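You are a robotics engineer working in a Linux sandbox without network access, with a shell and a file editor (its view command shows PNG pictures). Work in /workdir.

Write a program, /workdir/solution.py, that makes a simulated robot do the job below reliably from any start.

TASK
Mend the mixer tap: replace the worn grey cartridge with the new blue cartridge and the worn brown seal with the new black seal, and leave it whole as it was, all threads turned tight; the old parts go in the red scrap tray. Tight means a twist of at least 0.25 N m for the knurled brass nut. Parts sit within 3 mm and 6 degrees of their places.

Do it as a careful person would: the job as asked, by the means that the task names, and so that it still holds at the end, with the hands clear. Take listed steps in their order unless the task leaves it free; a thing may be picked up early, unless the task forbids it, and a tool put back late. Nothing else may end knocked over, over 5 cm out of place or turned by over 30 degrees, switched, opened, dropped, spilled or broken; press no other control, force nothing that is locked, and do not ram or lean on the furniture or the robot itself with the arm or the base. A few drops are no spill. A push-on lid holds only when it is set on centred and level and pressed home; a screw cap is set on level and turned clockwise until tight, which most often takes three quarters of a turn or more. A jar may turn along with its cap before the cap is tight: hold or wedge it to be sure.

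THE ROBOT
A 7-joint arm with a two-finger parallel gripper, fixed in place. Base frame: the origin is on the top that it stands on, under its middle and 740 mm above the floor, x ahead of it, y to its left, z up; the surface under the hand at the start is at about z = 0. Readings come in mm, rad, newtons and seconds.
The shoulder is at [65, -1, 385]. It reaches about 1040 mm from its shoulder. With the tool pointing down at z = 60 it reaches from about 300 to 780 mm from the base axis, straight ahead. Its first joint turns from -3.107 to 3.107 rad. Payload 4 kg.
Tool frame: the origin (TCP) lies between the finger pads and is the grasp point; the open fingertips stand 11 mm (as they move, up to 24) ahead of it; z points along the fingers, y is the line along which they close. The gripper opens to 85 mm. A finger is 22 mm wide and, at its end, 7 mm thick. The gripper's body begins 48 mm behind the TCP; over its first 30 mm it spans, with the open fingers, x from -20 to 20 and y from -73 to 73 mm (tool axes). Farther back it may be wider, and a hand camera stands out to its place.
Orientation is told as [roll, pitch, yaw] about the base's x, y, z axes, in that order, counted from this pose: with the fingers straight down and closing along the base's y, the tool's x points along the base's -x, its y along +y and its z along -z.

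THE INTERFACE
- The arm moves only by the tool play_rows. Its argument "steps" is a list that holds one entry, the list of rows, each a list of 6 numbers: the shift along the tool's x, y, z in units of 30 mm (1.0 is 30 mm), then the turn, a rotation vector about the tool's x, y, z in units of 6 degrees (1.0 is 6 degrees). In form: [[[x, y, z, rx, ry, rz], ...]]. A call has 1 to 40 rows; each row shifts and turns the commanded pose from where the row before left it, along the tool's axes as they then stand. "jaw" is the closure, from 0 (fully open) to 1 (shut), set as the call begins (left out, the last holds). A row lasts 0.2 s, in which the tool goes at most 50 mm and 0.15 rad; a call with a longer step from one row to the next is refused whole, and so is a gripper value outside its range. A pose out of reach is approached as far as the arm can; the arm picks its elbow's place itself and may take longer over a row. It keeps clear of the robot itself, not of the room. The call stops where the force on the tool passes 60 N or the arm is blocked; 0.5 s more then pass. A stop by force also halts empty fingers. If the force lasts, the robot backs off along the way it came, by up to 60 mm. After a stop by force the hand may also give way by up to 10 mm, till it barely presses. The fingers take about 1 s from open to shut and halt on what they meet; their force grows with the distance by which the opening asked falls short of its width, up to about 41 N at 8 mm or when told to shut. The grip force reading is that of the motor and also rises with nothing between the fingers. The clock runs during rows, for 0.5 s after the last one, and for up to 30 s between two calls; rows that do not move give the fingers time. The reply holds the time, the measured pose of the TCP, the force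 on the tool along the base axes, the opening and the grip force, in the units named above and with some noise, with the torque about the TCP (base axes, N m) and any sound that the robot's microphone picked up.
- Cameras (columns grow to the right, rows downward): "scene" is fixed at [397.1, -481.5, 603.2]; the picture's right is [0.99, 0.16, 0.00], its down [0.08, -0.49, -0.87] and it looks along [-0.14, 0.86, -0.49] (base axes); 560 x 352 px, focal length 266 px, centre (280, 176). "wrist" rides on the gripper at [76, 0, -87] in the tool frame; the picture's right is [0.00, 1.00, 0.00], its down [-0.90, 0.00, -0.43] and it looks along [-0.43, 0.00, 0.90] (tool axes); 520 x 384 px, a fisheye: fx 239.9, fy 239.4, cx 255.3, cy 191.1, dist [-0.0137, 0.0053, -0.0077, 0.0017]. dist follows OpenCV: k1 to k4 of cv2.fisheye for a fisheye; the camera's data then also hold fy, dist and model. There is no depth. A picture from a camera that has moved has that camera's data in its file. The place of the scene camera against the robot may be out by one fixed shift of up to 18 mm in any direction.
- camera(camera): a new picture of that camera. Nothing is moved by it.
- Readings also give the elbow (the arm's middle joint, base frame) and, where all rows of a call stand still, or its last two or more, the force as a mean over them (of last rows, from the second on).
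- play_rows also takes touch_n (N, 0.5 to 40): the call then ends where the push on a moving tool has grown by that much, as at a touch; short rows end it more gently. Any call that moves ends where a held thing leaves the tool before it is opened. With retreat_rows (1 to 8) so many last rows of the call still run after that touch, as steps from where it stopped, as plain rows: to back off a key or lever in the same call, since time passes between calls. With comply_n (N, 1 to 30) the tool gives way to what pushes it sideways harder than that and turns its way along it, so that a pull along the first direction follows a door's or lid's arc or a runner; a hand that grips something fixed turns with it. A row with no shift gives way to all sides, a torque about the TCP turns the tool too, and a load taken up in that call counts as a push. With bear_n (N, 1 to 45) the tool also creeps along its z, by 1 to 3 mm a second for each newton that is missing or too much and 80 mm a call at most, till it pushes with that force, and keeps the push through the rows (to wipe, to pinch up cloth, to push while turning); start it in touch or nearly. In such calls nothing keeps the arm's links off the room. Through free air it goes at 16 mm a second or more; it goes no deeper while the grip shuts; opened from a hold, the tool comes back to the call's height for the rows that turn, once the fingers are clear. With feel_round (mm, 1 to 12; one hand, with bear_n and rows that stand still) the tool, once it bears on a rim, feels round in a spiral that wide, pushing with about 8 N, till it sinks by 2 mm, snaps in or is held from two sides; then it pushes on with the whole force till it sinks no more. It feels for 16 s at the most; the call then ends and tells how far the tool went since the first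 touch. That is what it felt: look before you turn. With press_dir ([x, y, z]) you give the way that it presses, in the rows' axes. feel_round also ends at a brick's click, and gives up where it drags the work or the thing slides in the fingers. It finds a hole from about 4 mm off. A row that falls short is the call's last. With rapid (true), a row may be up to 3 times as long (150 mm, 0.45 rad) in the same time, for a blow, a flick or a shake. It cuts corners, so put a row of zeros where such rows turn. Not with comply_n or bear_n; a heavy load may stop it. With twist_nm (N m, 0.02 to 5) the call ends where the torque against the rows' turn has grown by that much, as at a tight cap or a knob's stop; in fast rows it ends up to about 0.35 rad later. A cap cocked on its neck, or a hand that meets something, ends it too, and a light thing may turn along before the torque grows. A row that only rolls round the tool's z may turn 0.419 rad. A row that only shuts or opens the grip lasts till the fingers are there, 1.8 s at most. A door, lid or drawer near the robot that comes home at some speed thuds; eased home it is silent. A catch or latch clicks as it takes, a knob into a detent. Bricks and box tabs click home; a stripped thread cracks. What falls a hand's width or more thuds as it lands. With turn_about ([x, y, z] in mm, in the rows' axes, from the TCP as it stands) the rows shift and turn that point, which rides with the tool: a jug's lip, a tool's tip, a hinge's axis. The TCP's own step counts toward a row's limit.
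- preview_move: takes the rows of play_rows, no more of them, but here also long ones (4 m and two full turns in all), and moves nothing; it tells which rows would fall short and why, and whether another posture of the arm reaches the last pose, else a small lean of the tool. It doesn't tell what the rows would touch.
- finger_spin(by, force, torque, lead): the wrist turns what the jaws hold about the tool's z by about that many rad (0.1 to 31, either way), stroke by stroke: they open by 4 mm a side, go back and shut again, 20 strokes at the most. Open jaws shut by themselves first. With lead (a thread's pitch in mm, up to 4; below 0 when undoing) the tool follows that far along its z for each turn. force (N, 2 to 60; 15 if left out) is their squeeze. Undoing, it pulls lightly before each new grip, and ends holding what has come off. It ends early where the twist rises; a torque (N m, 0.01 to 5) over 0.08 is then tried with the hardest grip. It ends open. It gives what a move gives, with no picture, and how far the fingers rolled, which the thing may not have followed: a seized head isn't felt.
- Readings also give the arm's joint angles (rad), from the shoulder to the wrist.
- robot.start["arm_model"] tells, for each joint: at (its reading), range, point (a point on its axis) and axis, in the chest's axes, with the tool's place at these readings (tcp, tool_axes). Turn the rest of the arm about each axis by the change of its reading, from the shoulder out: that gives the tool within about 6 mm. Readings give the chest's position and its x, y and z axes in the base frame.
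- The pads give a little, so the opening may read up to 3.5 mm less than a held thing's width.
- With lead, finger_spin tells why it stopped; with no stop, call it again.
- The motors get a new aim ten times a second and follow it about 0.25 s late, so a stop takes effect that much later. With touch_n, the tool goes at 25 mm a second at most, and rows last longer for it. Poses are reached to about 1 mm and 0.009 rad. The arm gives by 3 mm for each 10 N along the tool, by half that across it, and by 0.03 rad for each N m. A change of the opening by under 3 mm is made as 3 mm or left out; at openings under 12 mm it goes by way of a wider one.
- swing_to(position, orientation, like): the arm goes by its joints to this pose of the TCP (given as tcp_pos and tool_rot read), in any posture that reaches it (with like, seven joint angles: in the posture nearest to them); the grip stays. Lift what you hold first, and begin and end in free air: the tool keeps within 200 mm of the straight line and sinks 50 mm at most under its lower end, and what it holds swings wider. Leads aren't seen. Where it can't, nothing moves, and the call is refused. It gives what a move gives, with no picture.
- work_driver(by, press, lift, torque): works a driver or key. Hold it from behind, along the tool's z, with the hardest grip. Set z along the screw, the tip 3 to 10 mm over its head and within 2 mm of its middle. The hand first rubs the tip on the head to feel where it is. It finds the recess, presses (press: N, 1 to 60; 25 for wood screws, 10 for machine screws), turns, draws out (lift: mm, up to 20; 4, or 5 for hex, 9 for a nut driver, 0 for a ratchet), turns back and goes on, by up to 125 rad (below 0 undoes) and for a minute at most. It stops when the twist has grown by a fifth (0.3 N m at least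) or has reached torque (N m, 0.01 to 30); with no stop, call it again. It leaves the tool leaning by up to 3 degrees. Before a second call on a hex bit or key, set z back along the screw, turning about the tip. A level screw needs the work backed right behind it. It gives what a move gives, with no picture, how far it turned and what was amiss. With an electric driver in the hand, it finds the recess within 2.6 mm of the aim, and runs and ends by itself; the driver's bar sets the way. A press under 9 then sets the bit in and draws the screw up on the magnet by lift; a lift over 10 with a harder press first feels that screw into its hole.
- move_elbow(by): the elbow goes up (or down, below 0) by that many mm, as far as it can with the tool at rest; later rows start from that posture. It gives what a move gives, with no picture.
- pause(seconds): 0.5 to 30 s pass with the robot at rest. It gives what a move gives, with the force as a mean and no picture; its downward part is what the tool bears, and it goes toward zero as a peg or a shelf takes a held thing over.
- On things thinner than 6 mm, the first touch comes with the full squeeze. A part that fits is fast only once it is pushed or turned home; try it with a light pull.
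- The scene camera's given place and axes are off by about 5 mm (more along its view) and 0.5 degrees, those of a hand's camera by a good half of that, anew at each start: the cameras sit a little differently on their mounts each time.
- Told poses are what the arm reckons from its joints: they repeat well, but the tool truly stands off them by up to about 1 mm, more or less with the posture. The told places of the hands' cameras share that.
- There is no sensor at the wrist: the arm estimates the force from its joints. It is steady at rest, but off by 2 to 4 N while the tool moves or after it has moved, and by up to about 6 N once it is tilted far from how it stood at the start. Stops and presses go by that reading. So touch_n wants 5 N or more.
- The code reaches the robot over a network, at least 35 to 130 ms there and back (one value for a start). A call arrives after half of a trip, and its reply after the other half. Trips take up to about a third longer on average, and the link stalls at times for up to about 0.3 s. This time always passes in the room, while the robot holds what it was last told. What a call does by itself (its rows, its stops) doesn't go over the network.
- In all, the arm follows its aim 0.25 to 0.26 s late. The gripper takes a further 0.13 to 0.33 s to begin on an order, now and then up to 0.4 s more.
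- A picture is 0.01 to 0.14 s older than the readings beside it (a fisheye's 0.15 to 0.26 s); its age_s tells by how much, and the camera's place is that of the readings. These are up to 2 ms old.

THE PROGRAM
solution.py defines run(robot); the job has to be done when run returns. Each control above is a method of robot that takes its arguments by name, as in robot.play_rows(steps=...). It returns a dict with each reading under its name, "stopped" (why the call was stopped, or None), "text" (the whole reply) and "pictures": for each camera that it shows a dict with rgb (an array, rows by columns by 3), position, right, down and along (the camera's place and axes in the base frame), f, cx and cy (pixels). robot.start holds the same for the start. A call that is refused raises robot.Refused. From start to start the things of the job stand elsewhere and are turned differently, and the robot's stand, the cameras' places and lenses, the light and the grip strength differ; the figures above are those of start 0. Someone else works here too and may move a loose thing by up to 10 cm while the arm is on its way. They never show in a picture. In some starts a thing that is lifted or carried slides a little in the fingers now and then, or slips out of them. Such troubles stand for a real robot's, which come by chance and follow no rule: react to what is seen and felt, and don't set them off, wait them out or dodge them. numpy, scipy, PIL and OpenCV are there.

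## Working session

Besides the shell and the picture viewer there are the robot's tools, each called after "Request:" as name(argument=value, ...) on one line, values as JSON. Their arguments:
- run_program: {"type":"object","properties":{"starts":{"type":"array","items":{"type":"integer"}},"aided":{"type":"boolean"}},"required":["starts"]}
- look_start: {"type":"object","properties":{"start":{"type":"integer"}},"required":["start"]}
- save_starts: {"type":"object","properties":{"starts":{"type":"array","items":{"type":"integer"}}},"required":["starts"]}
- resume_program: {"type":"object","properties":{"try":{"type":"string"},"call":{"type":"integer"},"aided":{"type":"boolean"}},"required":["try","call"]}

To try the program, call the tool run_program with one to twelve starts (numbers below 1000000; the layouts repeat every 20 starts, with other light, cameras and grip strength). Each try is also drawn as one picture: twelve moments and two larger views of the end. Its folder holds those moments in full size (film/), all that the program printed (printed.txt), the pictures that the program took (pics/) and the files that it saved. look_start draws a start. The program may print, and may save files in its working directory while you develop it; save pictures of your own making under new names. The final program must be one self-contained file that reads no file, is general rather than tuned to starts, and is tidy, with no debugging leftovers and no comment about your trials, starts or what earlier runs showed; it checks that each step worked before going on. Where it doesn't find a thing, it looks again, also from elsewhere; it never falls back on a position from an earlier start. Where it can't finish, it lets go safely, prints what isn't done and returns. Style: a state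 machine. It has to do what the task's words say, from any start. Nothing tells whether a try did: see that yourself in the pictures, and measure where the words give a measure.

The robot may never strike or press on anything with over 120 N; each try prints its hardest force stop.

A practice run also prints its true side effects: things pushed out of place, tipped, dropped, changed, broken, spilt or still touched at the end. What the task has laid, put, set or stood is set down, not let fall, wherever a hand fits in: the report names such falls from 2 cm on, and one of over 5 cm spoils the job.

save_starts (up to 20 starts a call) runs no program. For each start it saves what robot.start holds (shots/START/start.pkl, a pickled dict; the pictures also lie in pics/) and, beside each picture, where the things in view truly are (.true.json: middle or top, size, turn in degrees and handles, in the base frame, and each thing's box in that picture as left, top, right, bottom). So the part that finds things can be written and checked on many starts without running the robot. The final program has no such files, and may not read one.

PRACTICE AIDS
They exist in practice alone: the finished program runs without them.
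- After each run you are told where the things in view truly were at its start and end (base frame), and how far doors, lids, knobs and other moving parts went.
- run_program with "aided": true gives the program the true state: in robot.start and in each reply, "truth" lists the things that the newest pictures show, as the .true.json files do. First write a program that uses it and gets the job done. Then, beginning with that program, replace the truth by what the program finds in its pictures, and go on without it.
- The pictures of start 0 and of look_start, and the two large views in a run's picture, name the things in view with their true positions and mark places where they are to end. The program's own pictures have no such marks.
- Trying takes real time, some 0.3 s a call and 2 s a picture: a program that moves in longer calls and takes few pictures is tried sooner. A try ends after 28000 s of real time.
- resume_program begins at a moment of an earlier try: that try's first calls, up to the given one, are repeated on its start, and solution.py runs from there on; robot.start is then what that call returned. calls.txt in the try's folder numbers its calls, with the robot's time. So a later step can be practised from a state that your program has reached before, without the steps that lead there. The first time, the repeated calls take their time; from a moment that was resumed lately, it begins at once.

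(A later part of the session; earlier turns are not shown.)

```bash
cd /workdir/runs; cut -c1-230 020_start0/log.txt
```

```text
FIND_TAP [handle] call 0 t 0.0
    .1 play_ 1  t 1.3 [ 77.8 453.3 373.1] F [-0.7, 0.3, 0.4] Tz 0.02 w 85.3 q [-0.1  1.3  1.6] 
    .2 play_ 1  t 2.0 [ 77.9 453.1 339.7] F [0.0, 0.9, 2.1] Tz 0.07 w 85.3 q [-0.1  1.2  1.5] 
    .3 play_ 1  t 2.8 [ 77.8 453.2 339.9] F [-0.4, 1.5, 3.0] Tz 0.06 w 85.3 q [-0.1  1.2  1.5] 
    .5 play_ 13  t 6.5 [488.6 556.9 339. ] F [-1.8, 0.6, -0.1] Tz 0.1 w 85.3 q [0.1 1.6 1.6] 
    .6 play_ 1  t 7.3 [488.6 557.1 339.4] F [0.0, 0.9, 0.4] Tz 0.09 w 85.3 q [0.1 1.6 1.6] 
    .8 play_ 25  t 22.5 [367.4 397.5 339.4] F [2.2, 0.3, -0.7] Tz 0.04 w 85.3 q [ 0.8  1.3 -1.4] 
    .9 play_ 1  t 23.3 [367.5 397.5 339.5] F [2.2, 0.3, -0.7] Tz 0.03 w 85.3 q [ 0.8  1.3 -1.4] 
MEASURE_TAP [handle] call 10 t 23.3
    .11 play_ 3  t 25.1 [  0.    0.1 259.7] F [1.2, 0.5, 0.1] Tz 0.07 w 85.3 q [ 0.8  1.2 -1.5] 
    .12 swing   t 27.8 [  0.   -0.4 260.6] F [0.0, 1.1, 1.1] Tz 0.19 w 85.3 q [ 0.   1.1 -1.9] 
    .13 play_ 1  t 28.5 [ -0.1  -0.5 260.2] F [-0.2, 0.9, 0.8] Tz 0.19 w 85.3 q [ 0.   1.1 -1.9] 
    .15 play_ 12  t 31.6 [ -0.   -0.9 259.3] F [0.3, 1.0, -0.7] Tz 0.21 w 85.3 q [-0.4  1.1 -0.5] 
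    .16 swing   t 33.2 [  0.    0.4 259.9] F [-0.8, 0.6, -0.6] Tz 0.01 w 85.3 q [-0.   1.1 -0.3] 
    .17 play_ 1  t 34.0 [ -0.1   0.3 259.4] F [-0.8, 0.5, -0.6] Tz 0.02 w 85.3 q [-0.   1.1 -0.3] 
    .19 play_ 12  t 37.1 [ -0.    0.5 259.8] F [-0.3, 0.9, 0.0] Tz 0.09 w 85.3 q [-0.4  1.1  1. ] 
    .20 swing   t 38.8 [  0.3  -0.1 259.7] F [-0.5, 0.0, -0.5] Tz 0.17 w 85.3 q [-0.   1.1  1.2] 
    .21 play_ 1  t 39.5 [  0.2  -0.3 259.9] F [-0.5, 0.1, -0.5] Tz 0.17 w 85.3 q [-0.   1.1  1.2] 
    .23 play_ 3  t 41.0 [ -0.4  -0.  164.9] F [0.9, 0.8, 2.1] Tz 0.06 w 85.3 q [-0.   0.8  1.2] 
    .24 play_ 1  t 41.7 [ -0.4  -0.  165.2] F [0.9, 0.7, 2.0] Tz 0.06 w 85.3 q [-0.   0.8  1.2] 
    .26 play_ 12  t 44.8 [  0.1   0.2 164.8] F [0.8, 0.8, 1.9] Tz 0.12 w 85.3 q [ 0.4  0.9 -0.1] 
    .27 swing   t 46.6 [ -0.1  -0.8 165.2] F [-0.3, 0.3, -0.6] Tz 0.04 w 85.3 q [-0.   0.8 -0.3] 
    .28 play_ 1  t 47.3 [  0.5  -0.1 165. ] F [-0.2, -0.4, -0.6] Tz 0.03 w 85.3 q [-0.   0.8 -0.3] 
    .30 play_ 12  t 50.4 [  0.3  -0.1 164.8] F [0.3, -0.2, 0.6] Tz 0.08 w 85.3 q [ 0.4  0.9 -1.6] 
    .31 swing   t 52.1 [  0.1  -0.1 165. ] F [-0.8, -0.5, -1.9] Tz 0.0 w 85.3 q [ 0.   0.8 -1.9] 
    .32 play_ 1  t 52.9 [  0.1  -0.1 165. ] F [-0.7, -0.5, -2.0] Tz -0.01 w 85.3 q [ 0.   0.8 -1.9] 
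  calibrate() -> ([1.15, 0.75, 0.89, -0.01, -0.0, -0.0] <[-2.8 -2.9  0. ] tilt 0 yaw -0> 0.04) p33 1.0s
SURVEY [handle] call 33 t 52.9
   L[follow_tray] scrap tray 0.24 <[189.7 -20.1   0. ] tilt 0 yaw 2>
   L[follow_tray] scrap tray 0.25 <[190.3 -19.4   0. ] tilt 0 yaw -2>
  follow_tray(scrap tray) -> 3.26 p33 2.7s
  survey scrap tray <[189.7 -20.1   0. ] tilt 0 yaw 2> spares tray <[-180.7 -123.4   -0. ] tilt 0 yaw -9> new cartridge <[-158.  -130.4    4. ] tilt 0 yaw -18> new seal <[-213.9 -118.2    2.2] tilt 0 yaw -42>
BEGIN_STEP [handle] call 33 t 52.9
LOCATE [handle] call 33 t 52.9
    .34 play_ 1 {'jaw': 0.0} t 63.1 [  2.9   2.8 165. ] F [-0.8, -0.5, -1.8] Tz 0.0 w 85.3 q [ 0.   0.8 -1.9] 
    .35 play_ 1  t 63.9 [ -0.3  -0.4 169.6] F [1.6, 2.3, -0.9] Tz 0.08 w 85.3 q [ 0.   0.8 -1.9] 
    .36 play_ 1  t 64.7 [ -0.1  -0.3 169.9] F [1.5, 2.3, -0.9] Tz 0.08 w 85.3 q [ 0.   0.8 -1.9] 
    .37 play_ 1  t 65.4 [ -0.2  -0.3 169.8] F [1.6, 2.3, -0.9] Tz 0.09 w 85.3 q [ 0.   0.8 -1.9] 
   L[is_seated] handle 0.43 <[  0.3  -0.5 108.2] tilt 0 yaw -0>
  is_seated() -> True p38 0.2s
  truth - mine [ 0.1 -0.9 -0. ] tilt 2 yaw 41.0 41
TAKE [handle] call 38 t 65.4
  choose_grip() -> Grip<[  0.    0.  131.7] tilt 180 yaw -90> w42 up[0. 0. 1.] p38 0.1s
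    .39 play_ 1 {'jaw': 0.34} t 67.1 [ -0.2  -0.3 169.8] F [1.6, 2.4, -0.9] Tz 0.08 w 56.4 q [ 0.   0.8 -1.9] 
    .40 play_ 2  t 68.2 [  0.1  -0.2 171.8] F [-0.9, 2.6, -2.0] Tz 0.09 w 56.4 q [ 0.   0.8 -1.9] 
    .41 play_ 1  t 68.9 [ -0.1  -0.2 171.6] F [-0.9, 2.5, -2.0] Tz 0.1 w 56.4 q [ 0.   0.8 -1.9] 
    .42 play_ 8 {'touch_n': 12} t 71.1 [  0.1  -0.1 131.4] F [-0.5, 1.3, 1.5] Tz 0.28 w 56.4 q [ 0.   0.8 -1.9] 
    .43 play_ 1  t 71.8 [  0.   -0.  131.4] F [-0.4, 1.3, 1.6] Tz 0.26 w 56.4 q [ 0.   0.8 -1.9] 
    .44 play_ 1 {'jaw': 1.0} t 73.7 [  0.   -0.  131.6] F [-0.4, 1.3, 1.8] Tz 0.26 w 42.2 q [ 0.   0.8 -1.9] 
LIFT [handle] call 44 t 73.7
    .45 play_ 6  t 75.4 [  0.8  -0.1 154. ] F [-0.4, 0.9, -2.6] Tz 0.0 w 42.2 q [ 0.   0.8 -1.9] 
    .46 play_ 1  t 76.2 [  0.3   0.1 156.9] F [0.8, 0.4, -0.7] Tz 0.09 w 42.2 q [ 0.   0.8 -1.9] 
SET_DOWN [handle] call 46 t 76.2
    .47 play_ 15  t 79.9 [-135.2   25.9   37.5] F [1.2, 1.7, -0.4] Tz 0.08 w 42.2 q [-0.   0.3 -1.6] 
    .48 play_ 13 {'touch_n': 7} t 82.4 [-135.2   26.5   24.7] F [0.6, 1.9, 2.7] Tz 0.08 w 42.2 q [-0.   0.2 -1.6] stopped in row 10: the force on the tool changed by as much as was asked; the commanded pose now lies on the row's l
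RELEASE [handle] call 48 t 82.4
    .49 play_ 1 {'jaw': 0.34} t 83.5 [-135.2   26.5   24.7] F [0.9, 2.1, 2.3] Tz 0.08 w 56.1 q [-0.   0.2 -1.6] 
    .50 play_ 4  t 84.9 [-135.4   26.3   61.2] F [-0.1, -0.3, -0.4] Tz 0.07 w 56.1 q [-0.   0.3 -1.6] 
LOCATE [handle] call 50 t 84.9
    .51 play_ 1 {'jaw': 0.0} t 86.4 [-135.4   26.3   61.1] F [-0.1, -0.3, -0.3] Tz 0.03 w 84.7 q [-0.   0.3 -1.6] 
    .52 play_ 4  t 87.8 [-119.7  106.   120.8] F [-0.4, -1.5, -0.8] Tz 0.05 w 84.7 q [ 0.1  0.6 -2.1] 
    .53 play_ 1  t 88.5 [-119.8  105.5  120.5] F [-0.1, -1.5, -0.2] Tz 0.06 w 84.7 q [ 0.1  0.6 -2.1] 
    .55 play_ 4  t 90.0 [-120.7  -10.3  119.9] F [-1.7, 1.4, -0.2] Tz 0.08 w 84.7 q [ 0.1  0.5 -1.8] 
    .56 play_ 1  t 90.7 [-120.3   -9.5  119.8] F [-1.4, 1.0, 0.7] Tz 0.09 w 84.7 q [ 0.1  0.5 -1.8] 
  examine(handle) -> (0.60 <[-134.6   27.2   -0. ] tilt 0 yaw 28>) p57 2.4s
The handle is set aside.
BEGIN_STEP [shroud] call 57 t 90.7
LOCATE [shroud] call 57 t 90.7
    .58 play_ 1 {'jaw': 0.0} t 93.9 [-120.4   -9.5  119.8] F [-1.4, 1.0, 0.8] Tz 0.09 w 84.7 q [ 0.1  0.5 -1.8] 
    .59 play_ 5  t 95.5 [  0.2  -0.7 170.1] F [0.7, 0.5, -0.4] Tz -0.01 w 84.7 q [ 0.1  0.8 -1.8] 
    .60 play_ 1  t 96.2 [ -0.6  -0.5 170.1] F [0.9, 1.3, -1.2] Tz 0.0 w 84.7 q [ 0.1  0.8 -1.8] 
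    .61 play_ 1  t 97.0 [ -0.1   0.5 170.3] F [0.9, 1.4, 0.9] Tz -0.01 w 84.7 q [ 0.1  0.8 -1.8] 
    .62 play_ 1  t 97.7 [  0.7   0.2 170.2] F [-0.7, 0.5, 0.3] Tz -0.02 w 84.7 q [ 0.1  0.8 -1.8] 
    .63 play_ 1  t 98.5 [ -1.1  -0.5 169.2] F [-0.3, 0.6, -0.6] Tz -0.02 w 84.7 q [ 0.1  0.8 -1.8] 
    .64 play_ 1  t 99.2 [  0.9  -0.3 170.4] F [-0.7, -0.1, -0.1] Tz -0.01 w 84.7 q [ 0.1  0.8 -1.8] 
    .65 play_ 1  t 100.0 [  0.6  -0.3 170.1] F [-0.7, -0.1, 0.0] Tz -0.01 w 84.7 q [ 0.1  0.8 -1.8] 
   L[is_seated] shroud 0.30 <[ 0.   0.1 70.8] tilt 0 yaw -0>
  is_seated() -> True p66 0.2s
  truth - mine [-1.2  0.2 -0. ] tilt 0 yaw 41.0 41
TAKE [shroud] call 66 t 100.0
  choose_grip() -> Grip<[ 0.   0.  96.3] tilt 180 yaw -90> w51 up[0. 0. 1.] p66 0.1s
    .67 play_ 1 {'jaw': 0.24} t 101.6 [  0.6  -0.3 170.1] F [-0.8, -0.1, 0.0] Tz 0.0 w 64.9 q [ 0.1  0.8 -1.8] 
    .68 play_ 2  t 102.6 [  1.1   0.3 142.8] F [-2.3, 0.5, 0.2] Tz -0.01 w 64.9 q [ 0.1  0.8 -1.8] 
    .69 play_ 1  t 103.3 [  1.1   0.3 143. ] F [-2.3, 0.5, 0.3] Tz -0.01 w 64.9 q [ 0.1  0.8 -1.8] 
    .70 play_ 1  t 104.1 [ -0.2  -0.1 142. ] F [-0.5, 1.5, -0.1] Tz 0.0 w 64.9 q [ 0.1  0.8 -1.8] 
    .71 play_ 1  t 104.8 [  0.3   0.4 143. ] F [-0.7, 0.7, 0.1] Tz 0.1 w 64.9 q [ 0.1  0.8 -1.8] 
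    .72 play_ 1  t 105.6 [  0.   -0.  142.9] F [-0.3, 0.2, 0.5] Tz 0.15 w 64.9 q [ 0.1  0.8 -1.8] 
    .73 play_ 10 {'touch_n': 12} t 108.1 [-0.4 -0.3 96.3] F [1.1, 0.5, 2.4] Tz 0.01 w 64.9 q [ 0.1  0.7 -1.8] 
    .74 play_ 1  t 108.9 [-0.4 -0.3 96.7] F [1.0, 0.5, 2.4] Tz 0.0 w 64.9 q [ 0.1  0.7 -1.8] 
    .75 play_ 1  t 109.6 [-0.3 -0.3 96.7] F [0.6, 0.8, 0.9] Tz -0.03 w 64.9 q [ 0.1  0.7 -1.8] 
    .76 play_ 1  t 110.7 [-0.   0.7 95.3] F [0.1, -0.1, 1.4] Tz 0.07 w 64.9 q [ 0.1  0.7 -1.8] 
    .77 play_ 1  t 111.6 [ 0.1 -0.4 96.5] F [0.2, -0.7, 1.2] Tz 0.12 w 64.9 q [ 0.1  0.7 -1.8] 
    .78 play_ 1 {'jaw': 1.0} t 113.7 [-0.2  0.  96.6] F [0.1, -0.3, 0.9] Tz 0.08 w 50.7 q [ 0.1  0.7 -1.8] 
LIFT [shroud] call 78 t 113.7
    .79 play_ 6  t 115.4 [  0.4  -0.4 119.2] F [-0.3, 0.5, -2.3] Tz 0.03 w 50.7 q [ 0.1  0.7 -1.8] 
    .80 play_ 6  t 117.2 [  0.3  -0.4 161.4] F [0.5, -0.2, -2.2] Tz 0.11 w 50.7 q [ 0.1  0.8 -1.8] 
SET_DOWN [shroud] call 80 t 117.2
    .81 play_ 18  t 121.6 [   0.2 -160.6   41.2] F [0.5, -0.5, -1.8] Tz 0.07 w 50.7 q [ 0.1  0.5 -1.5] 
    .82 play_ 12 {'touch_n': 7} t 123.7 [   0.1 -160.9   28.7] F [1.0, 0.9, 1.7] Tz 0.05 w 50.7 q [ 0.1  0.5 -1.5] stopped in row 8: the force on the tool changed by as much as was asked; the commanded pose now lies on the row's l
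RELEASE [shroud] call 82 t 123.7
    .83 play_ 1 {'jaw': 0.24} t 124.9 [  -0.  -160.9   28.7] F [1.0, 0.8, 1.6] Tz 0.05 w 65.6 q [ 0.1  0.5 -1.5] 
    .84 play_ 4  t 126.2 [  -0.1 -161.3   74.9] F [0.1, 0.6, 1.5] Tz 0.05 w 65.6 q [ 0.1  0.6 -1.5] 
LOCATE [shroud] call 84 t 126.2
    .85 play_ 1 {'jaw': 0.0} t 127.6 [   0.1 -161.3   74.9] F [0.1, 0.8, 1.6] Tz 0.05 w 85.3 q [ 0.1  0.6 -1.5] 
    .86 play_ 4  t 129.0 [  0.3 -56.  101.4] F [1.5, -0.3, 0.4] Tz -0.03 w 85.3 q [ 0.1  0.7 -1.7] 
    .87 play_ 1  t 129.7 [  0.2 -55.9 100.5] F [0.2, -0.2, 0.1] Tz -0.05 w 85.3 q [ 0.1  0.7 -1.7] 
    .89 play_ 4  t 131.2 [  -0.  -170.9  101.5] F [-1.6, 2.0, -1.1] Tz -0.1 w 85.3 q [ 0.1  0.6 -1.5] 
    .90 play_ 1  t 131.9 [   0.1 -170.9  101.4] F [-0.7, 0.9, -1.9] Tz -0.07 w 85.3 q [ 0.1  0.6 -1.5] 
  examine(shroud) -> (0.43 <[  -0.3 -160.2   -0. ] tilt 0 yaw -39>) p91 1.3s
The shroud is set aside.
BEGIN_STEP [nut] call 91 t 131.9
LOCATE [nut] call 91 t 131.9
    .92 play_ 1 {'jaw': 0.0} t 133.9 [   0.  -170.9  101.3] F [-0.6, 0.9, -2.0] Tz -0.08 w 85.3 q [ 0.1  0.6 -1.5] 
    .93 play_ 6  t 136.4 [ -0.   -1.7 169.4] F [-1.3, 1.3, 0.1] Tz 0.04 w 85.3 q [ 0.1  0.8 -1.8] 
    .94 play_ 1  t 137.9 [ -0.5  -0.5 169.3] F [-1.6, 0.4, -0.2] Tz 0.04 w 85.3 q [ 0.1  0.8 -1.8] 
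    .95 play_ 1  t 138.7 [  0.6   0.  170.5] F [-0.6, 1.6, -0.2] Tz 0.11 w 85.3 q [ 0.1  0.8 -1.8] 
    .96 play_ 1  t 139.4 [  0.2   0.1 169.9] F [1.3, -0.1, 0.6] Tz 0.1 w 85.3 q [ 0.1  0.8 -1.8] 
    .97 play_ 1  t 140.2 [  0.1   0.  169.6] F [1.5, 0.0, 0.6] Tz 0.1 w 85.3 q [ 0.1  0.8 -1.8] 
   L[is_seated] nut 0.46 <[ 0.3  0.5 68.3] tilt 0 yaw 2>
  is_seated() -> True p98 0.2s
  truth - mine [-1.2  0.2 -0. ] tilt 0 yaw 41.0 41
TAKE [nut] call 98 t 140.2
  choose_grip() -> Grip<[ 0.   0.  98.2] tilt 180 yaw -90> w45 up[0. 0. 1.] p98 0.1s
    .99 play_ 1 {'jaw': 0.31} t 141.8 [  0.1   0.  169.6] F [1.4, -0.1, 0.6] Tz 0.11 w 59.2 q [ 0.1  0.8 -1.8] 
    .100 play_ 2  t 142.9 [  0.1  -0.2 137.9] F [-0.7, 1.3, 1.6] Tz 0.07 w 59.2 q [ 0.1  0.8 -1.8] 
    .101 play_ 1  t 143.7 [  0.1  -0.1 138.3] F [-0.8, 1.2, 1.7] Tz 0.06 w 59.2 q [ 0.1  0.8 -1.8] 
    .102 play_ 8 {'touch_n': 12} t 145.8 [-0.4 -0.3 97.7] F [0.2, 1.0, 2.7] Tz 0.04 w 59.2 q [ 0.1  0.7 -1.8] 
    .103 play_ 1  t 146.6 [-0.  -0.2 98.2] F [0.3, 1.0, 2.8] Tz 0.04 w 59.2 q [ 0.1  0.7 -1.8] 
    .104 play_ 1 {'jaw': 1.0} t 148.4 [ 0.3 -0.2 98.4] F [-0.1, 1.2, 3.5] Tz 0.11 w 44.9 q [ 0.1  0.7 -1.8] 
UNSCREW [nut] call 104 t 148.4
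    .105 play_ 1 {'jaw': 0.31} t 149.6 [ 0.2 -0.3 98.2] F [-0.4, 0.9, 2.0] Tz 0.03 w 58.8 q [ 0.1  0.7 -1.8] 
Traceback (most recent call last):
  File "solution.py", line 1657, in run
    try: G['job'].run()
         ~~~~~~~~~~~~^^
  File "solution.py", line 1188, in run
    state = state()
  File "solution.py", line 1647, in g
    r = f(s)
  File "solution.py", line 1411, in unscrew
    self.regrip(bench.over_tap(height, low))
    ~~~~~~~~~~~^^^^^^^^^^^^^^^^^^^^^^^^^^^^^
  File "solution.py", line 1394, in regrip
    self.arm.roll(twist_of(tool) - twist_of(self.arm.aim), step=0.41)
    ~~~~~~~~~~~~~^^^^^^^^^^^^^^^^^^^^^^^^^^^^^^^^^^^^^^^^^^^^^^^^^^^^
  File "solution.py", line 781, in roll
    self.play([[0, 0, -rise / 30 / count, 0, 0, -angle / math.radians(6) / count]] * count, **options)
                      ~~~~~~~~~~~^~~~~~~
ZeroDivisionError: float division by zero
```

```bash
cd /workdir/runs; grep -v '^    \.' 020_start1/log.txt | cut -c1-200
```

```text
FIND_TAP [handle] call 0 t 0.0
MEASURE_TAP [handle] call 10 t 20.4
  calibrate() -> ([3.5, -0.68, 2.14, 0.0, -0.0, -0.0] <[-3.1  1.   0. ] tilt 0 yaw 0> 0.07) p33 1.0s
SURVEY [handle] call 33 t 51.2
   L[follow_tray] scrap tray 0.25 <[188.6 -19.    0. ] tilt 0 yaw -3>
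  follow_tray(scrap tray) -> 3.66 p33 0.0s
  survey scrap tray <[188.6 -19.    0. ] tilt 0 yaw -3> spares tray <[-172.8  -36.8   -0. ] tilt 0 yaw 172> new cartridge <[-142.   -40.3    4. ] tilt 0 yaw 168> new seal <[-199.3  -32.9    2.2] tilt 
BEGIN_STEP [handle] call 33 t 51.2
LOCATE [handle] call 33 t 51.2
   L[is_seated] handle 0.40 <[  0.3  -0.3 107.5] tilt 0 yaw -0>
  is_seated() -> True p38 0.2s
  truth - mine [ 0.5 -0.9  0. ] tilt 2 yaw 2.0 2
TAKE [handle] call 38 t 61.1
  choose_grip() -> Grip<[  0.    0.  131.7] tilt 180 yaw -90> w42 up[0. 0. 1.] p38 0.1s
LIFT [handle] call 44 t 69.6
SET_DOWN [handle] call 46 t 72.2
RELEASE [handle] call 48 t 78.8
LOCATE [handle] call 50 t 81.6
  examine(handle) -> (0.57 <[  -0.8 -148.9    0. ] tilt 0 yaw 0>) p57 2.9s
The handle is set aside.
BEGIN_STEP [shroud] call 57 t 87.4
LOCATE [shroud] call 57 t 87.4
   L[is_seated] shroud 0.30 <[ 0.3  0.1 70.4] tilt 0 yaw -0>
  is_seated() -> True p65 0.2s
  truth - mine [ 0.5 -0.2  0. ] tilt 0 yaw 2.0 2
TAKE [shroud] call 65 t 96.7
  choose_grip() -> Grip<[ 0.   0.  96.3] tilt 180 yaw -90> w51 up[0. 0. 1.] p65 0.1s
LIFT [shroud] call 79 t 111.4
SET_DOWN [shroud] call 81 t 115.0
RELEASE [shroud] call 83 t 121.8
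LOCATE [shroud] call 85 t 124.3
   L[follow_tray] scrap tray 0.38 <[189.6 -19.1   0. ] tilt 0 yaw -1>
  follow_tray(scrap tray) -> 1.00 p92 0.1s
  examine(shroud) -> (0.39 <[ 119.3 -120.1    0. ] tilt 0 yaw -10>) p92 1.2s
The shroud is set aside.
BEGIN_STEP [nut] call 92 t 130.4
LOCATE [nut] call 92 t 130.4
   L[is_seated] nut 0.49 <[ 0.5  0.2 68.3] tilt 0 yaw -0>
  is_seated() -> True p101 0.2s
  truth - mine [ 0.5 -0.2  0. ] tilt 0 yaw 2.0 2
TAKE [nut] call 101 t 138.8
  choose_grip() -> Grip<[ 0.   0.  98.2] tilt 180 yaw -90> w45 up[0. 0. 1.] p101 0.1s
UNSCREW [nut] call 109 t 148.8
LIFT [nut] call 164 t 249.9
SET_DOWN [nut] call 166 t 252.8
RELEASE [nut] call 168 t 259.6
LOCATE [nut] call 170 t 262.2
  examine(nut) -> (0.32 <[-100.3 -159.1    0. ] tilt 0 yaw -5>) p177 1.1s
The nut is set aside.
BEGIN_STEP [pressure ring] call 177 t 268.6
LOCATE [pressure ring] call 177 t 268.6
   L[is_seated] pressure ring 0.34 <[ 0.1 -0.1 90.8] tilt 0 yaw -0>
  is_seated() -> True p183 0.2s
  truth - mine [ 0.5 -0.2 -0.5] tilt 0 yaw 2.0 2
TAKE [pressure ring] call 183 t 276.9
  choose_grip() -> Grip<[  0.    0.  113.9] tilt 180 yaw -90> w35 up[0. 0. 1.] p183 0.1s
LIFT [pressure ring] call 193 t 288.6
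SET_DOWN [pressure ring] call 195 t 291.5
RELEASE [pressure ring] call 197 t 298.7
LOCATE [pressure ring] call 199 t 300.9
  examine(pressure ring) -> (0.66 <[  79.5 -199.9    0. ] tilt 0 yaw 2>) p206 0.8s
The pressure ring is set aside.
BEGIN_STEP [worn seal] call 206 t 307.4
LOCATE [worn seal] call 206 t 307.4
   L[is_seated] worn seal 0.33 <[ 0.   0.1 83.2] tilt 0 yaw 0>
  is_seated() -> True p215 0.2s
  truth - mine [ 0.5 -0.2 -0.4] tilt 0 yaw 2.0 2
TAKE [worn seal] call 215 t 315.6
  choose_grip() -> Grip<[  0.    0.  107.1] tilt 180 yaw -90> w33 up[0. 0. 1.] p215 0.1s
LIFT [worn seal] call 226 t 328.2
SET_DOWN [worn seal] call 231 t 335.3
   L[follow_tray] scrap tray 0.38 <[189.6 -19.4   0. ] tilt 0 yaw -0>
  follow_tray(scrap tray) -> 0.33 p234 0.1s
RELEASE [worn seal] call 235 t 344.3
LOCATE [worn seal] call 237 t 347.1
   L[follow_tray] scrap tray 0.29 <[191.2 -19.3   0. ] tilt 0 yaw -0>
  follow_tray(scrap tray) -> 1.61 p244 0.1s
  examine(worn seal) -> (0.39 <[166.5  -7.7   2.2] tilt 0 yaw -6>) p244 1.0s
The worn seal is in the scrap tray.
BEGIN_STEP [worn cartridge] call 244 t 353.2
LOCATE [worn cartridge] call 244 t 353.2
   L[is_seated] worn cartridge 0.15 <[-0.3  0.1 52.7] tilt 0 yaw 1>
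  is_seated() -> True p251 0.2s
  truth - mine [ 0.5 -0.2  3. ] tilt 3 yaw 2.0 2
TAKE [worn cartridge] call 251 t 360.1
  choose_grip() -> Grip<[  0.    0.  111.5] tilt 180 yaw -90> w22 up[0. 0. 1.] p251 0.1s
LIFT [worn cartridge] call 261 t 372.0
SET_DOWN [worn cartridge] call 263 t 374.7
   L[follow_tray] scrap tray 0.43 <[190.7 -19.5   0. ] tilt 0 yaw 0>
  follow_tray(scrap tray) -> 0.49 p266 0.1s
RELEASE [worn cartridge] call 267 t 384.6
LOCATE [worn cartridge] call 269 t 387.5
   L[follow_tray] scrap tray 0.31 <[191.3 -19.9   0. ] tilt 0 yaw 0>
  follow_tray(scrap tray) -> 0.77 p276 0.1s
  examine(worn cartridge) -> (0.32 <[210.9 -19.7   4. ] tilt 0 yaw -3>) p276 1.5s
The worn cartridge is in the scrap tray.
BEGIN_STEP [new cartridge] call 276 t 394.4
LOCATE [new cartridge] call 276 t 394.4
   L[follow_tray] spares tray 0.40 <[-171.1  -35.7   -0. ] tilt 0 yaw 173>
  follow_tray(spares tray) -> 1.99 p283 0.1s
  examine(new cartridge) -> (0.26 <[-141.4  -39.4    4. ] tilt 0 yaw 173>) p283 1.9s
   L[follow_tray] spares tray 0.41 <[-171.4  -35.8   -0. ] tilt 0 yaw 173>
  follow_tray(spares tray) -> 0.29 p292 0.1s
  examine(new cartridge) -> (0.27 <[-141.6  -39.5    4. ] tilt 0 yaw 173>) p292 1.8s
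  truth - mine [ 0.8 -0.4  0. ] tilt 0 yaw -6.0 175
TAKE [new cartridge] call 292 t 413.7
  choose_grip() -> Grip<[-141.6  -39.5   62.5] tilt 180 yaw -97> w22 up[0. 0. 1.] p292 0.3s
   L[take] new cartridge 0.18 <[-141.6  -39.     4. ] tilt 0 yaw 177>
LIFT [new cartridge] call 303 t 427.7
  fit_in_hand() -> ([-0.42, 0.64, 0.02] 0.19) p305 0.1s
FIT [new cartridge] call 305 t 428.5
  fit_in_hand() -> ([-0.26, 0.63, 0.0] 0.23) p313 0.1s
RELEASE [new cartridge] call 323 t 449.7
LOCATE [new cartridge] call 325 t 452.9
   L[is_seated] new cartridge 0.17 <[ 0.2 -0.1 52.9] tilt 0 yaw 0>
  is_seated() -> True p334 0.2s
The new cartridge is fitted.
BEGIN_STEP [new seal] call 334 t 460.0
LOCATE [new seal] call 334 t 460.0
   L[follow_tray] spares tray 0.36 <[-171.6  -35.5    0. ] tilt 0 yaw 173>
  follow_tray(spares tray) -> 0.46 p341 0.1s
  examine(new seal) -> (0.58 <[-199.   -31.7    2.2] tilt 0 yaw -2>) p341 0.8s
  truth - mine [ 0.5 -0.4  1.4] tilt 0 yaw -6.0 0
TAKE [new seal] call 341 t 466.5
  choose_grip() -> Grip<[-199.   -31.7   28.1] tilt 180 yaw -90> w33 up[0. 0. 1.] p341 0.3s
   L[take] new seal 0.53 <[-199.2  -31.4    2.2] tilt 0 yaw -2>
LIFT [new seal] call 355 t 481.6
  fit_in_hand() -> ([-0.1, 0.66, 0.0] 0.36) p357 0.1s
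FIT [new seal] call 357 t 482.4
  fit_in_hand() -> ([0.01, 0.45, 0.0] 0.32) p361 0.1s
PRESS [new seal] call 368 t 513.4
LOCATE [new seal] call 382 t 531.0
   L[is_seated] new seal 0.16 <[ 0.4  0.1 83.3] tilt 0 yaw -0>
  is_seated() -> True p391 0.2s
The new seal is fitted.
BEGIN_STEP [pressure ring] call 391 t 538.2
LOCATE [pressure ring] call 391 t 538.2
  examine(pressure ring) -> (0.66 <[  79.5 -200.     0. ] tilt 0 yaw 1>) p398 1.0s
  truth - mine [0.9 0.2 0.5] tilt 0 yaw 2.0 3
TAKE [pressure ring] call 398 t 544.4
  choose_grip() -> Grip<[  79.5 -200.    23.9] tilt 180 yaw -90> w35 up[0. 0. 1.] p398 0.1s
   L[take] pressure ring 0.58 <[  79.4 -200.3    0. ] tilt 0 yaw -2>
LIFT [pressure ring] call 411 t 558.0
  fit_in_hand() -> ([0.28, 0.76, 0.0] 0.49) p413 0.1s
FIT [pressure ring] call 413 t 558.9
  fit_in_hand() -> ([0.32, 0.38, 0.0] 0.28) p421 0.1s
PRESS [pressure ring] call 428 t 576.7
LOCATE [pressure ring] call 440 t 592.9
   L[is_seated] pressure ring 0.33 <[ 0.3 -0.1 91.3] tilt 0 yaw 0>
  is_seated() -> True p450 0.2s
The pressure ring is fitted.
BEGIN_STEP [nut] call 450 t 601.3
LOCATE [nut] call 450 t 601.3
  examine(nut) -> (0.31 <[-100.1 -159.     0. ] tilt 0 yaw -5>) p457 0.9s
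  truth - mine [ 0.7 -0.2  0. ] tilt 0 yaw 4.0 -3
TAKE [nut] call 457 t 607.3
  choose_grip() -> Grip<[-100.1 -159.    29.2] tilt 180 yaw -90> w45 up[0. 0. 1.] p457 0.1s
   L[take] nut 0.51 <[-100.5 -159.3    0. ] tilt 0 yaw -5>
LIFT [nut] call 473 t 623.8
  fit_in_hand() -> ([0.17, 0.55, 0.0] 0.41) p475 0.1s
FIT [nut] call 475 t 624.6
  fit_in_hand() -> ([-0.26, 0.38, 0.0] 0.27) p483 0.1s
TIGHTEN [nut] call 491 t 644.0
RELEASE [nut] call 539 t 740.6
LOCATE [nut] call 541 t 743.4
   L[is_seated] nut 0.44 <[ 0.6  0.4 68.5] tilt 0 yaw -0>
  is_seated() -> True p551 0.2s
The nut is fitted.
BEGIN_STEP [shroud] call 551 t 755.8
LOCATE [shroud] call 551 t 755.8
   L[follow_tray] scrap tray 0.42 <[191.8 -19.    0. ] tilt 0 yaw 0>
  follow_tray(scrap tray) -> 1.01 p558 0.1s
  examine(shroud) -> (0.01 <[116.7 -97.7  35.3] tilt 91 yaw -89>) p558 1.1s
  examine(shroud) -> (0.37 <[ 153.7 -205.1    0. ] tilt 0 yaw 11>) p567 1.1s
  truth - mine [0.5 0.1 0. ] tilt 0 yaw 1.0 13
TAKE [shroud] call 567 t 772.5
  choose_grip() -> Grip<[ 153.7 -205.1   28.3] tilt 180 yaw -90> w51 up[0. 0. 1.] p567 0.1s
   L[take] shroud 0.29 <[ 153.9 -205.2    0. ] tilt 0 yaw 15>
LIFT [shroud] call 582 t 788.8
  fit_in_hand() -> ([-0.05, 0.52, 0.0] 0.27) p584 0.1s
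FIT [shroud] call 584 t 789.6
  fit_in_hand() -> ([-0.06, 0.55, 0.0] 0.29) p592 0.1s
RELEASE [shroud] call 599 t 811.7
LOCATE [shroud] call 601 t 814.4
   L[is_seated] shroud 0.31 <[-0.3  0.2 69.3] tilt 0 yaw 2>
  is_seated() -> True p609 0.2s
The shroud is fitted.
BEGIN_STEP [handle] call 609 t 821.0
LOCATE [handle] call 609 t 821.0
  examine(handle) -> (0.55 <[  -0.8 -148.5    0. ] tilt 0 yaw -0>) p616 2.8s
  truth - mine [ 0.9 -1.4  0.5] tilt 0 yaw 1.0 2
TAKE [handle] call 616 t 826.7
  choose_grip() -> Grip<[  -0.8 -148.5   25.2] tilt 180 yaw -90> w42 up[0. 0. 1.] p616 0.1s
   L[take] handle 0.54 <[  -0.5 -149.4    0. ] tilt 0 yaw 0>
LIFT [handle] call 626 t 841.3
  fit_in_hand() -> ([0.3, 0.53, 0.0] 0.45) p628 0.1s
FIT [handle] call 628 t 842.1
  fit_in_hand() -> ([-1.02, -2.05, -0.01] 0.03) p636 0.1s
SET_DOWN [handle] call 636 t 851.1
RELEASE [handle] call 638 t 857.5
LOCATE [handle] call 640 t 861.1
  examine(handle) -> (0.06 <[  -0.4 -164.4   17.6] tilt 89 yaw -147>) p647 2.5s
   L[follow_tray] spares tray 0.44 <[-170.9  -36.2    0. ] tilt 0 yaw 173>
  follow_tray(spares tray) -> 1.03 p656 0.1s
  examine(handle) -> (0.40 <[-126.9  -78.9   24.2] tilt 87 yaw 95>) p656 3.0s
  truth - mine [120.2 -98.4  33.1] tilt 90 yaw -2.0 97
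TAKE [handle] call 656 t 889.9
  choose_grip() -> Grip<[-115.4  -80.4   41.9] tilt 177 yaw -97> w25.0 up[0. 0. 1.] p656 0.2s
   L[take] handle 0.27 <[-128.3  -78.4   24.2] tilt 87 yaw 95>
LOCATE [handle] call 671 t 909.2
   L[follow_tray] spares tray 0.44 <[-170.8  -35.7    0. ] tilt 0 yaw 173>
  follow_tray(spares tray) -> 0.45 p678 0.1s
  examine(handle) -> (0.41 <[-127.   -78.9   24.7] tilt 87 yaw 94>) p678 3.0s
  truth - mine [120.3 -98.5  32.5] tilt 90 yaw -2.0 95
TAKE [handle] call 678 t 915.4
  choose_grip() -> Grip<[-115.4  -80.4   41.7] tilt 177 yaw -97> w25.0 up[0. 0. 1.] p678 0.2s
   L[take] handle 0.25 <[-128.   -78.8   24.7] tilt 87 yaw 93>
LOCATE [handle] call 693 t 934.3
   L[follow_tray] spares tray 0.45 <[-170.7  -36.     0. ] tilt 0 yaw 173>
  follow_tray(spares tray) -> 0.35 p700 0.1s
  examine(handle) -> (0.39 <[-127.5  -84.4   22.8] tilt 87 yaw 92>) p700 3.1s
  truth - mine [120.6 -92.7  35.2] tilt 90 yaw -2.0 94
TAKE [handle] call 700 t 940.6
  choose_grip() -> Grip<[-116.   -86.    41.8] tilt 177 yaw 82> w25.0 up[0. 0. 1.] p700 0.3s
   L[take] handle 0.19 <[-127.4  -84.2   22.8] tilt 87 yaw 92>
LOCATE [handle] call 715 t 965.5
   L[follow_tray] spares tray 0.44 <[-170.7  -35.9    0. ] tilt 0 yaw 173>
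  follow_tray(spares tray) -> 0.15 p722 0.1s
  examine(handle) -> (0.37 <[-127.5  -85.4   22.9] tilt 88 yaw 94>) p722 2.5s
  truth - mine [120.8 -92.2  33.5] tilt 90 yaw -2.0 96
TAKE [handle] call 722 t 975.2
  choose_grip() -> Grip<[-115.9  -86.9   41.7] tilt 178 yaw 83> w25.0 up[0. 0. 1.] p722 0.2s
   L[take] handle 0.16 <[-127.4  -84.7   22.9] tilt 88 yaw 94>
LOCATE [handle] call 737 t 997.8
   L[follow_tray] spares tray 0.44 <[-170.9  -35.9    0. ] tilt 0 yaw 173>
  follow_tray(spares tray) -> 0.23 p744 0.1s
  examine(handle) -> (0.33 <[-117.4  -14.5   14.6] tilt 88 yaw 73>) p744 2.7s
  truth - mine [ 118.8 -104.4   42.1] tilt 90 yaw -2.0 74
TAKE [handle] call 744 t 1007.5
Stopped: there is no room to grip the handle.
LET_GO [handle] call 744 t 1007.5
WITHDRAW [handle] call 744 t 1007.5
REPORT [handle] call 745 t 1012.0
Not done: handle fitted.
```

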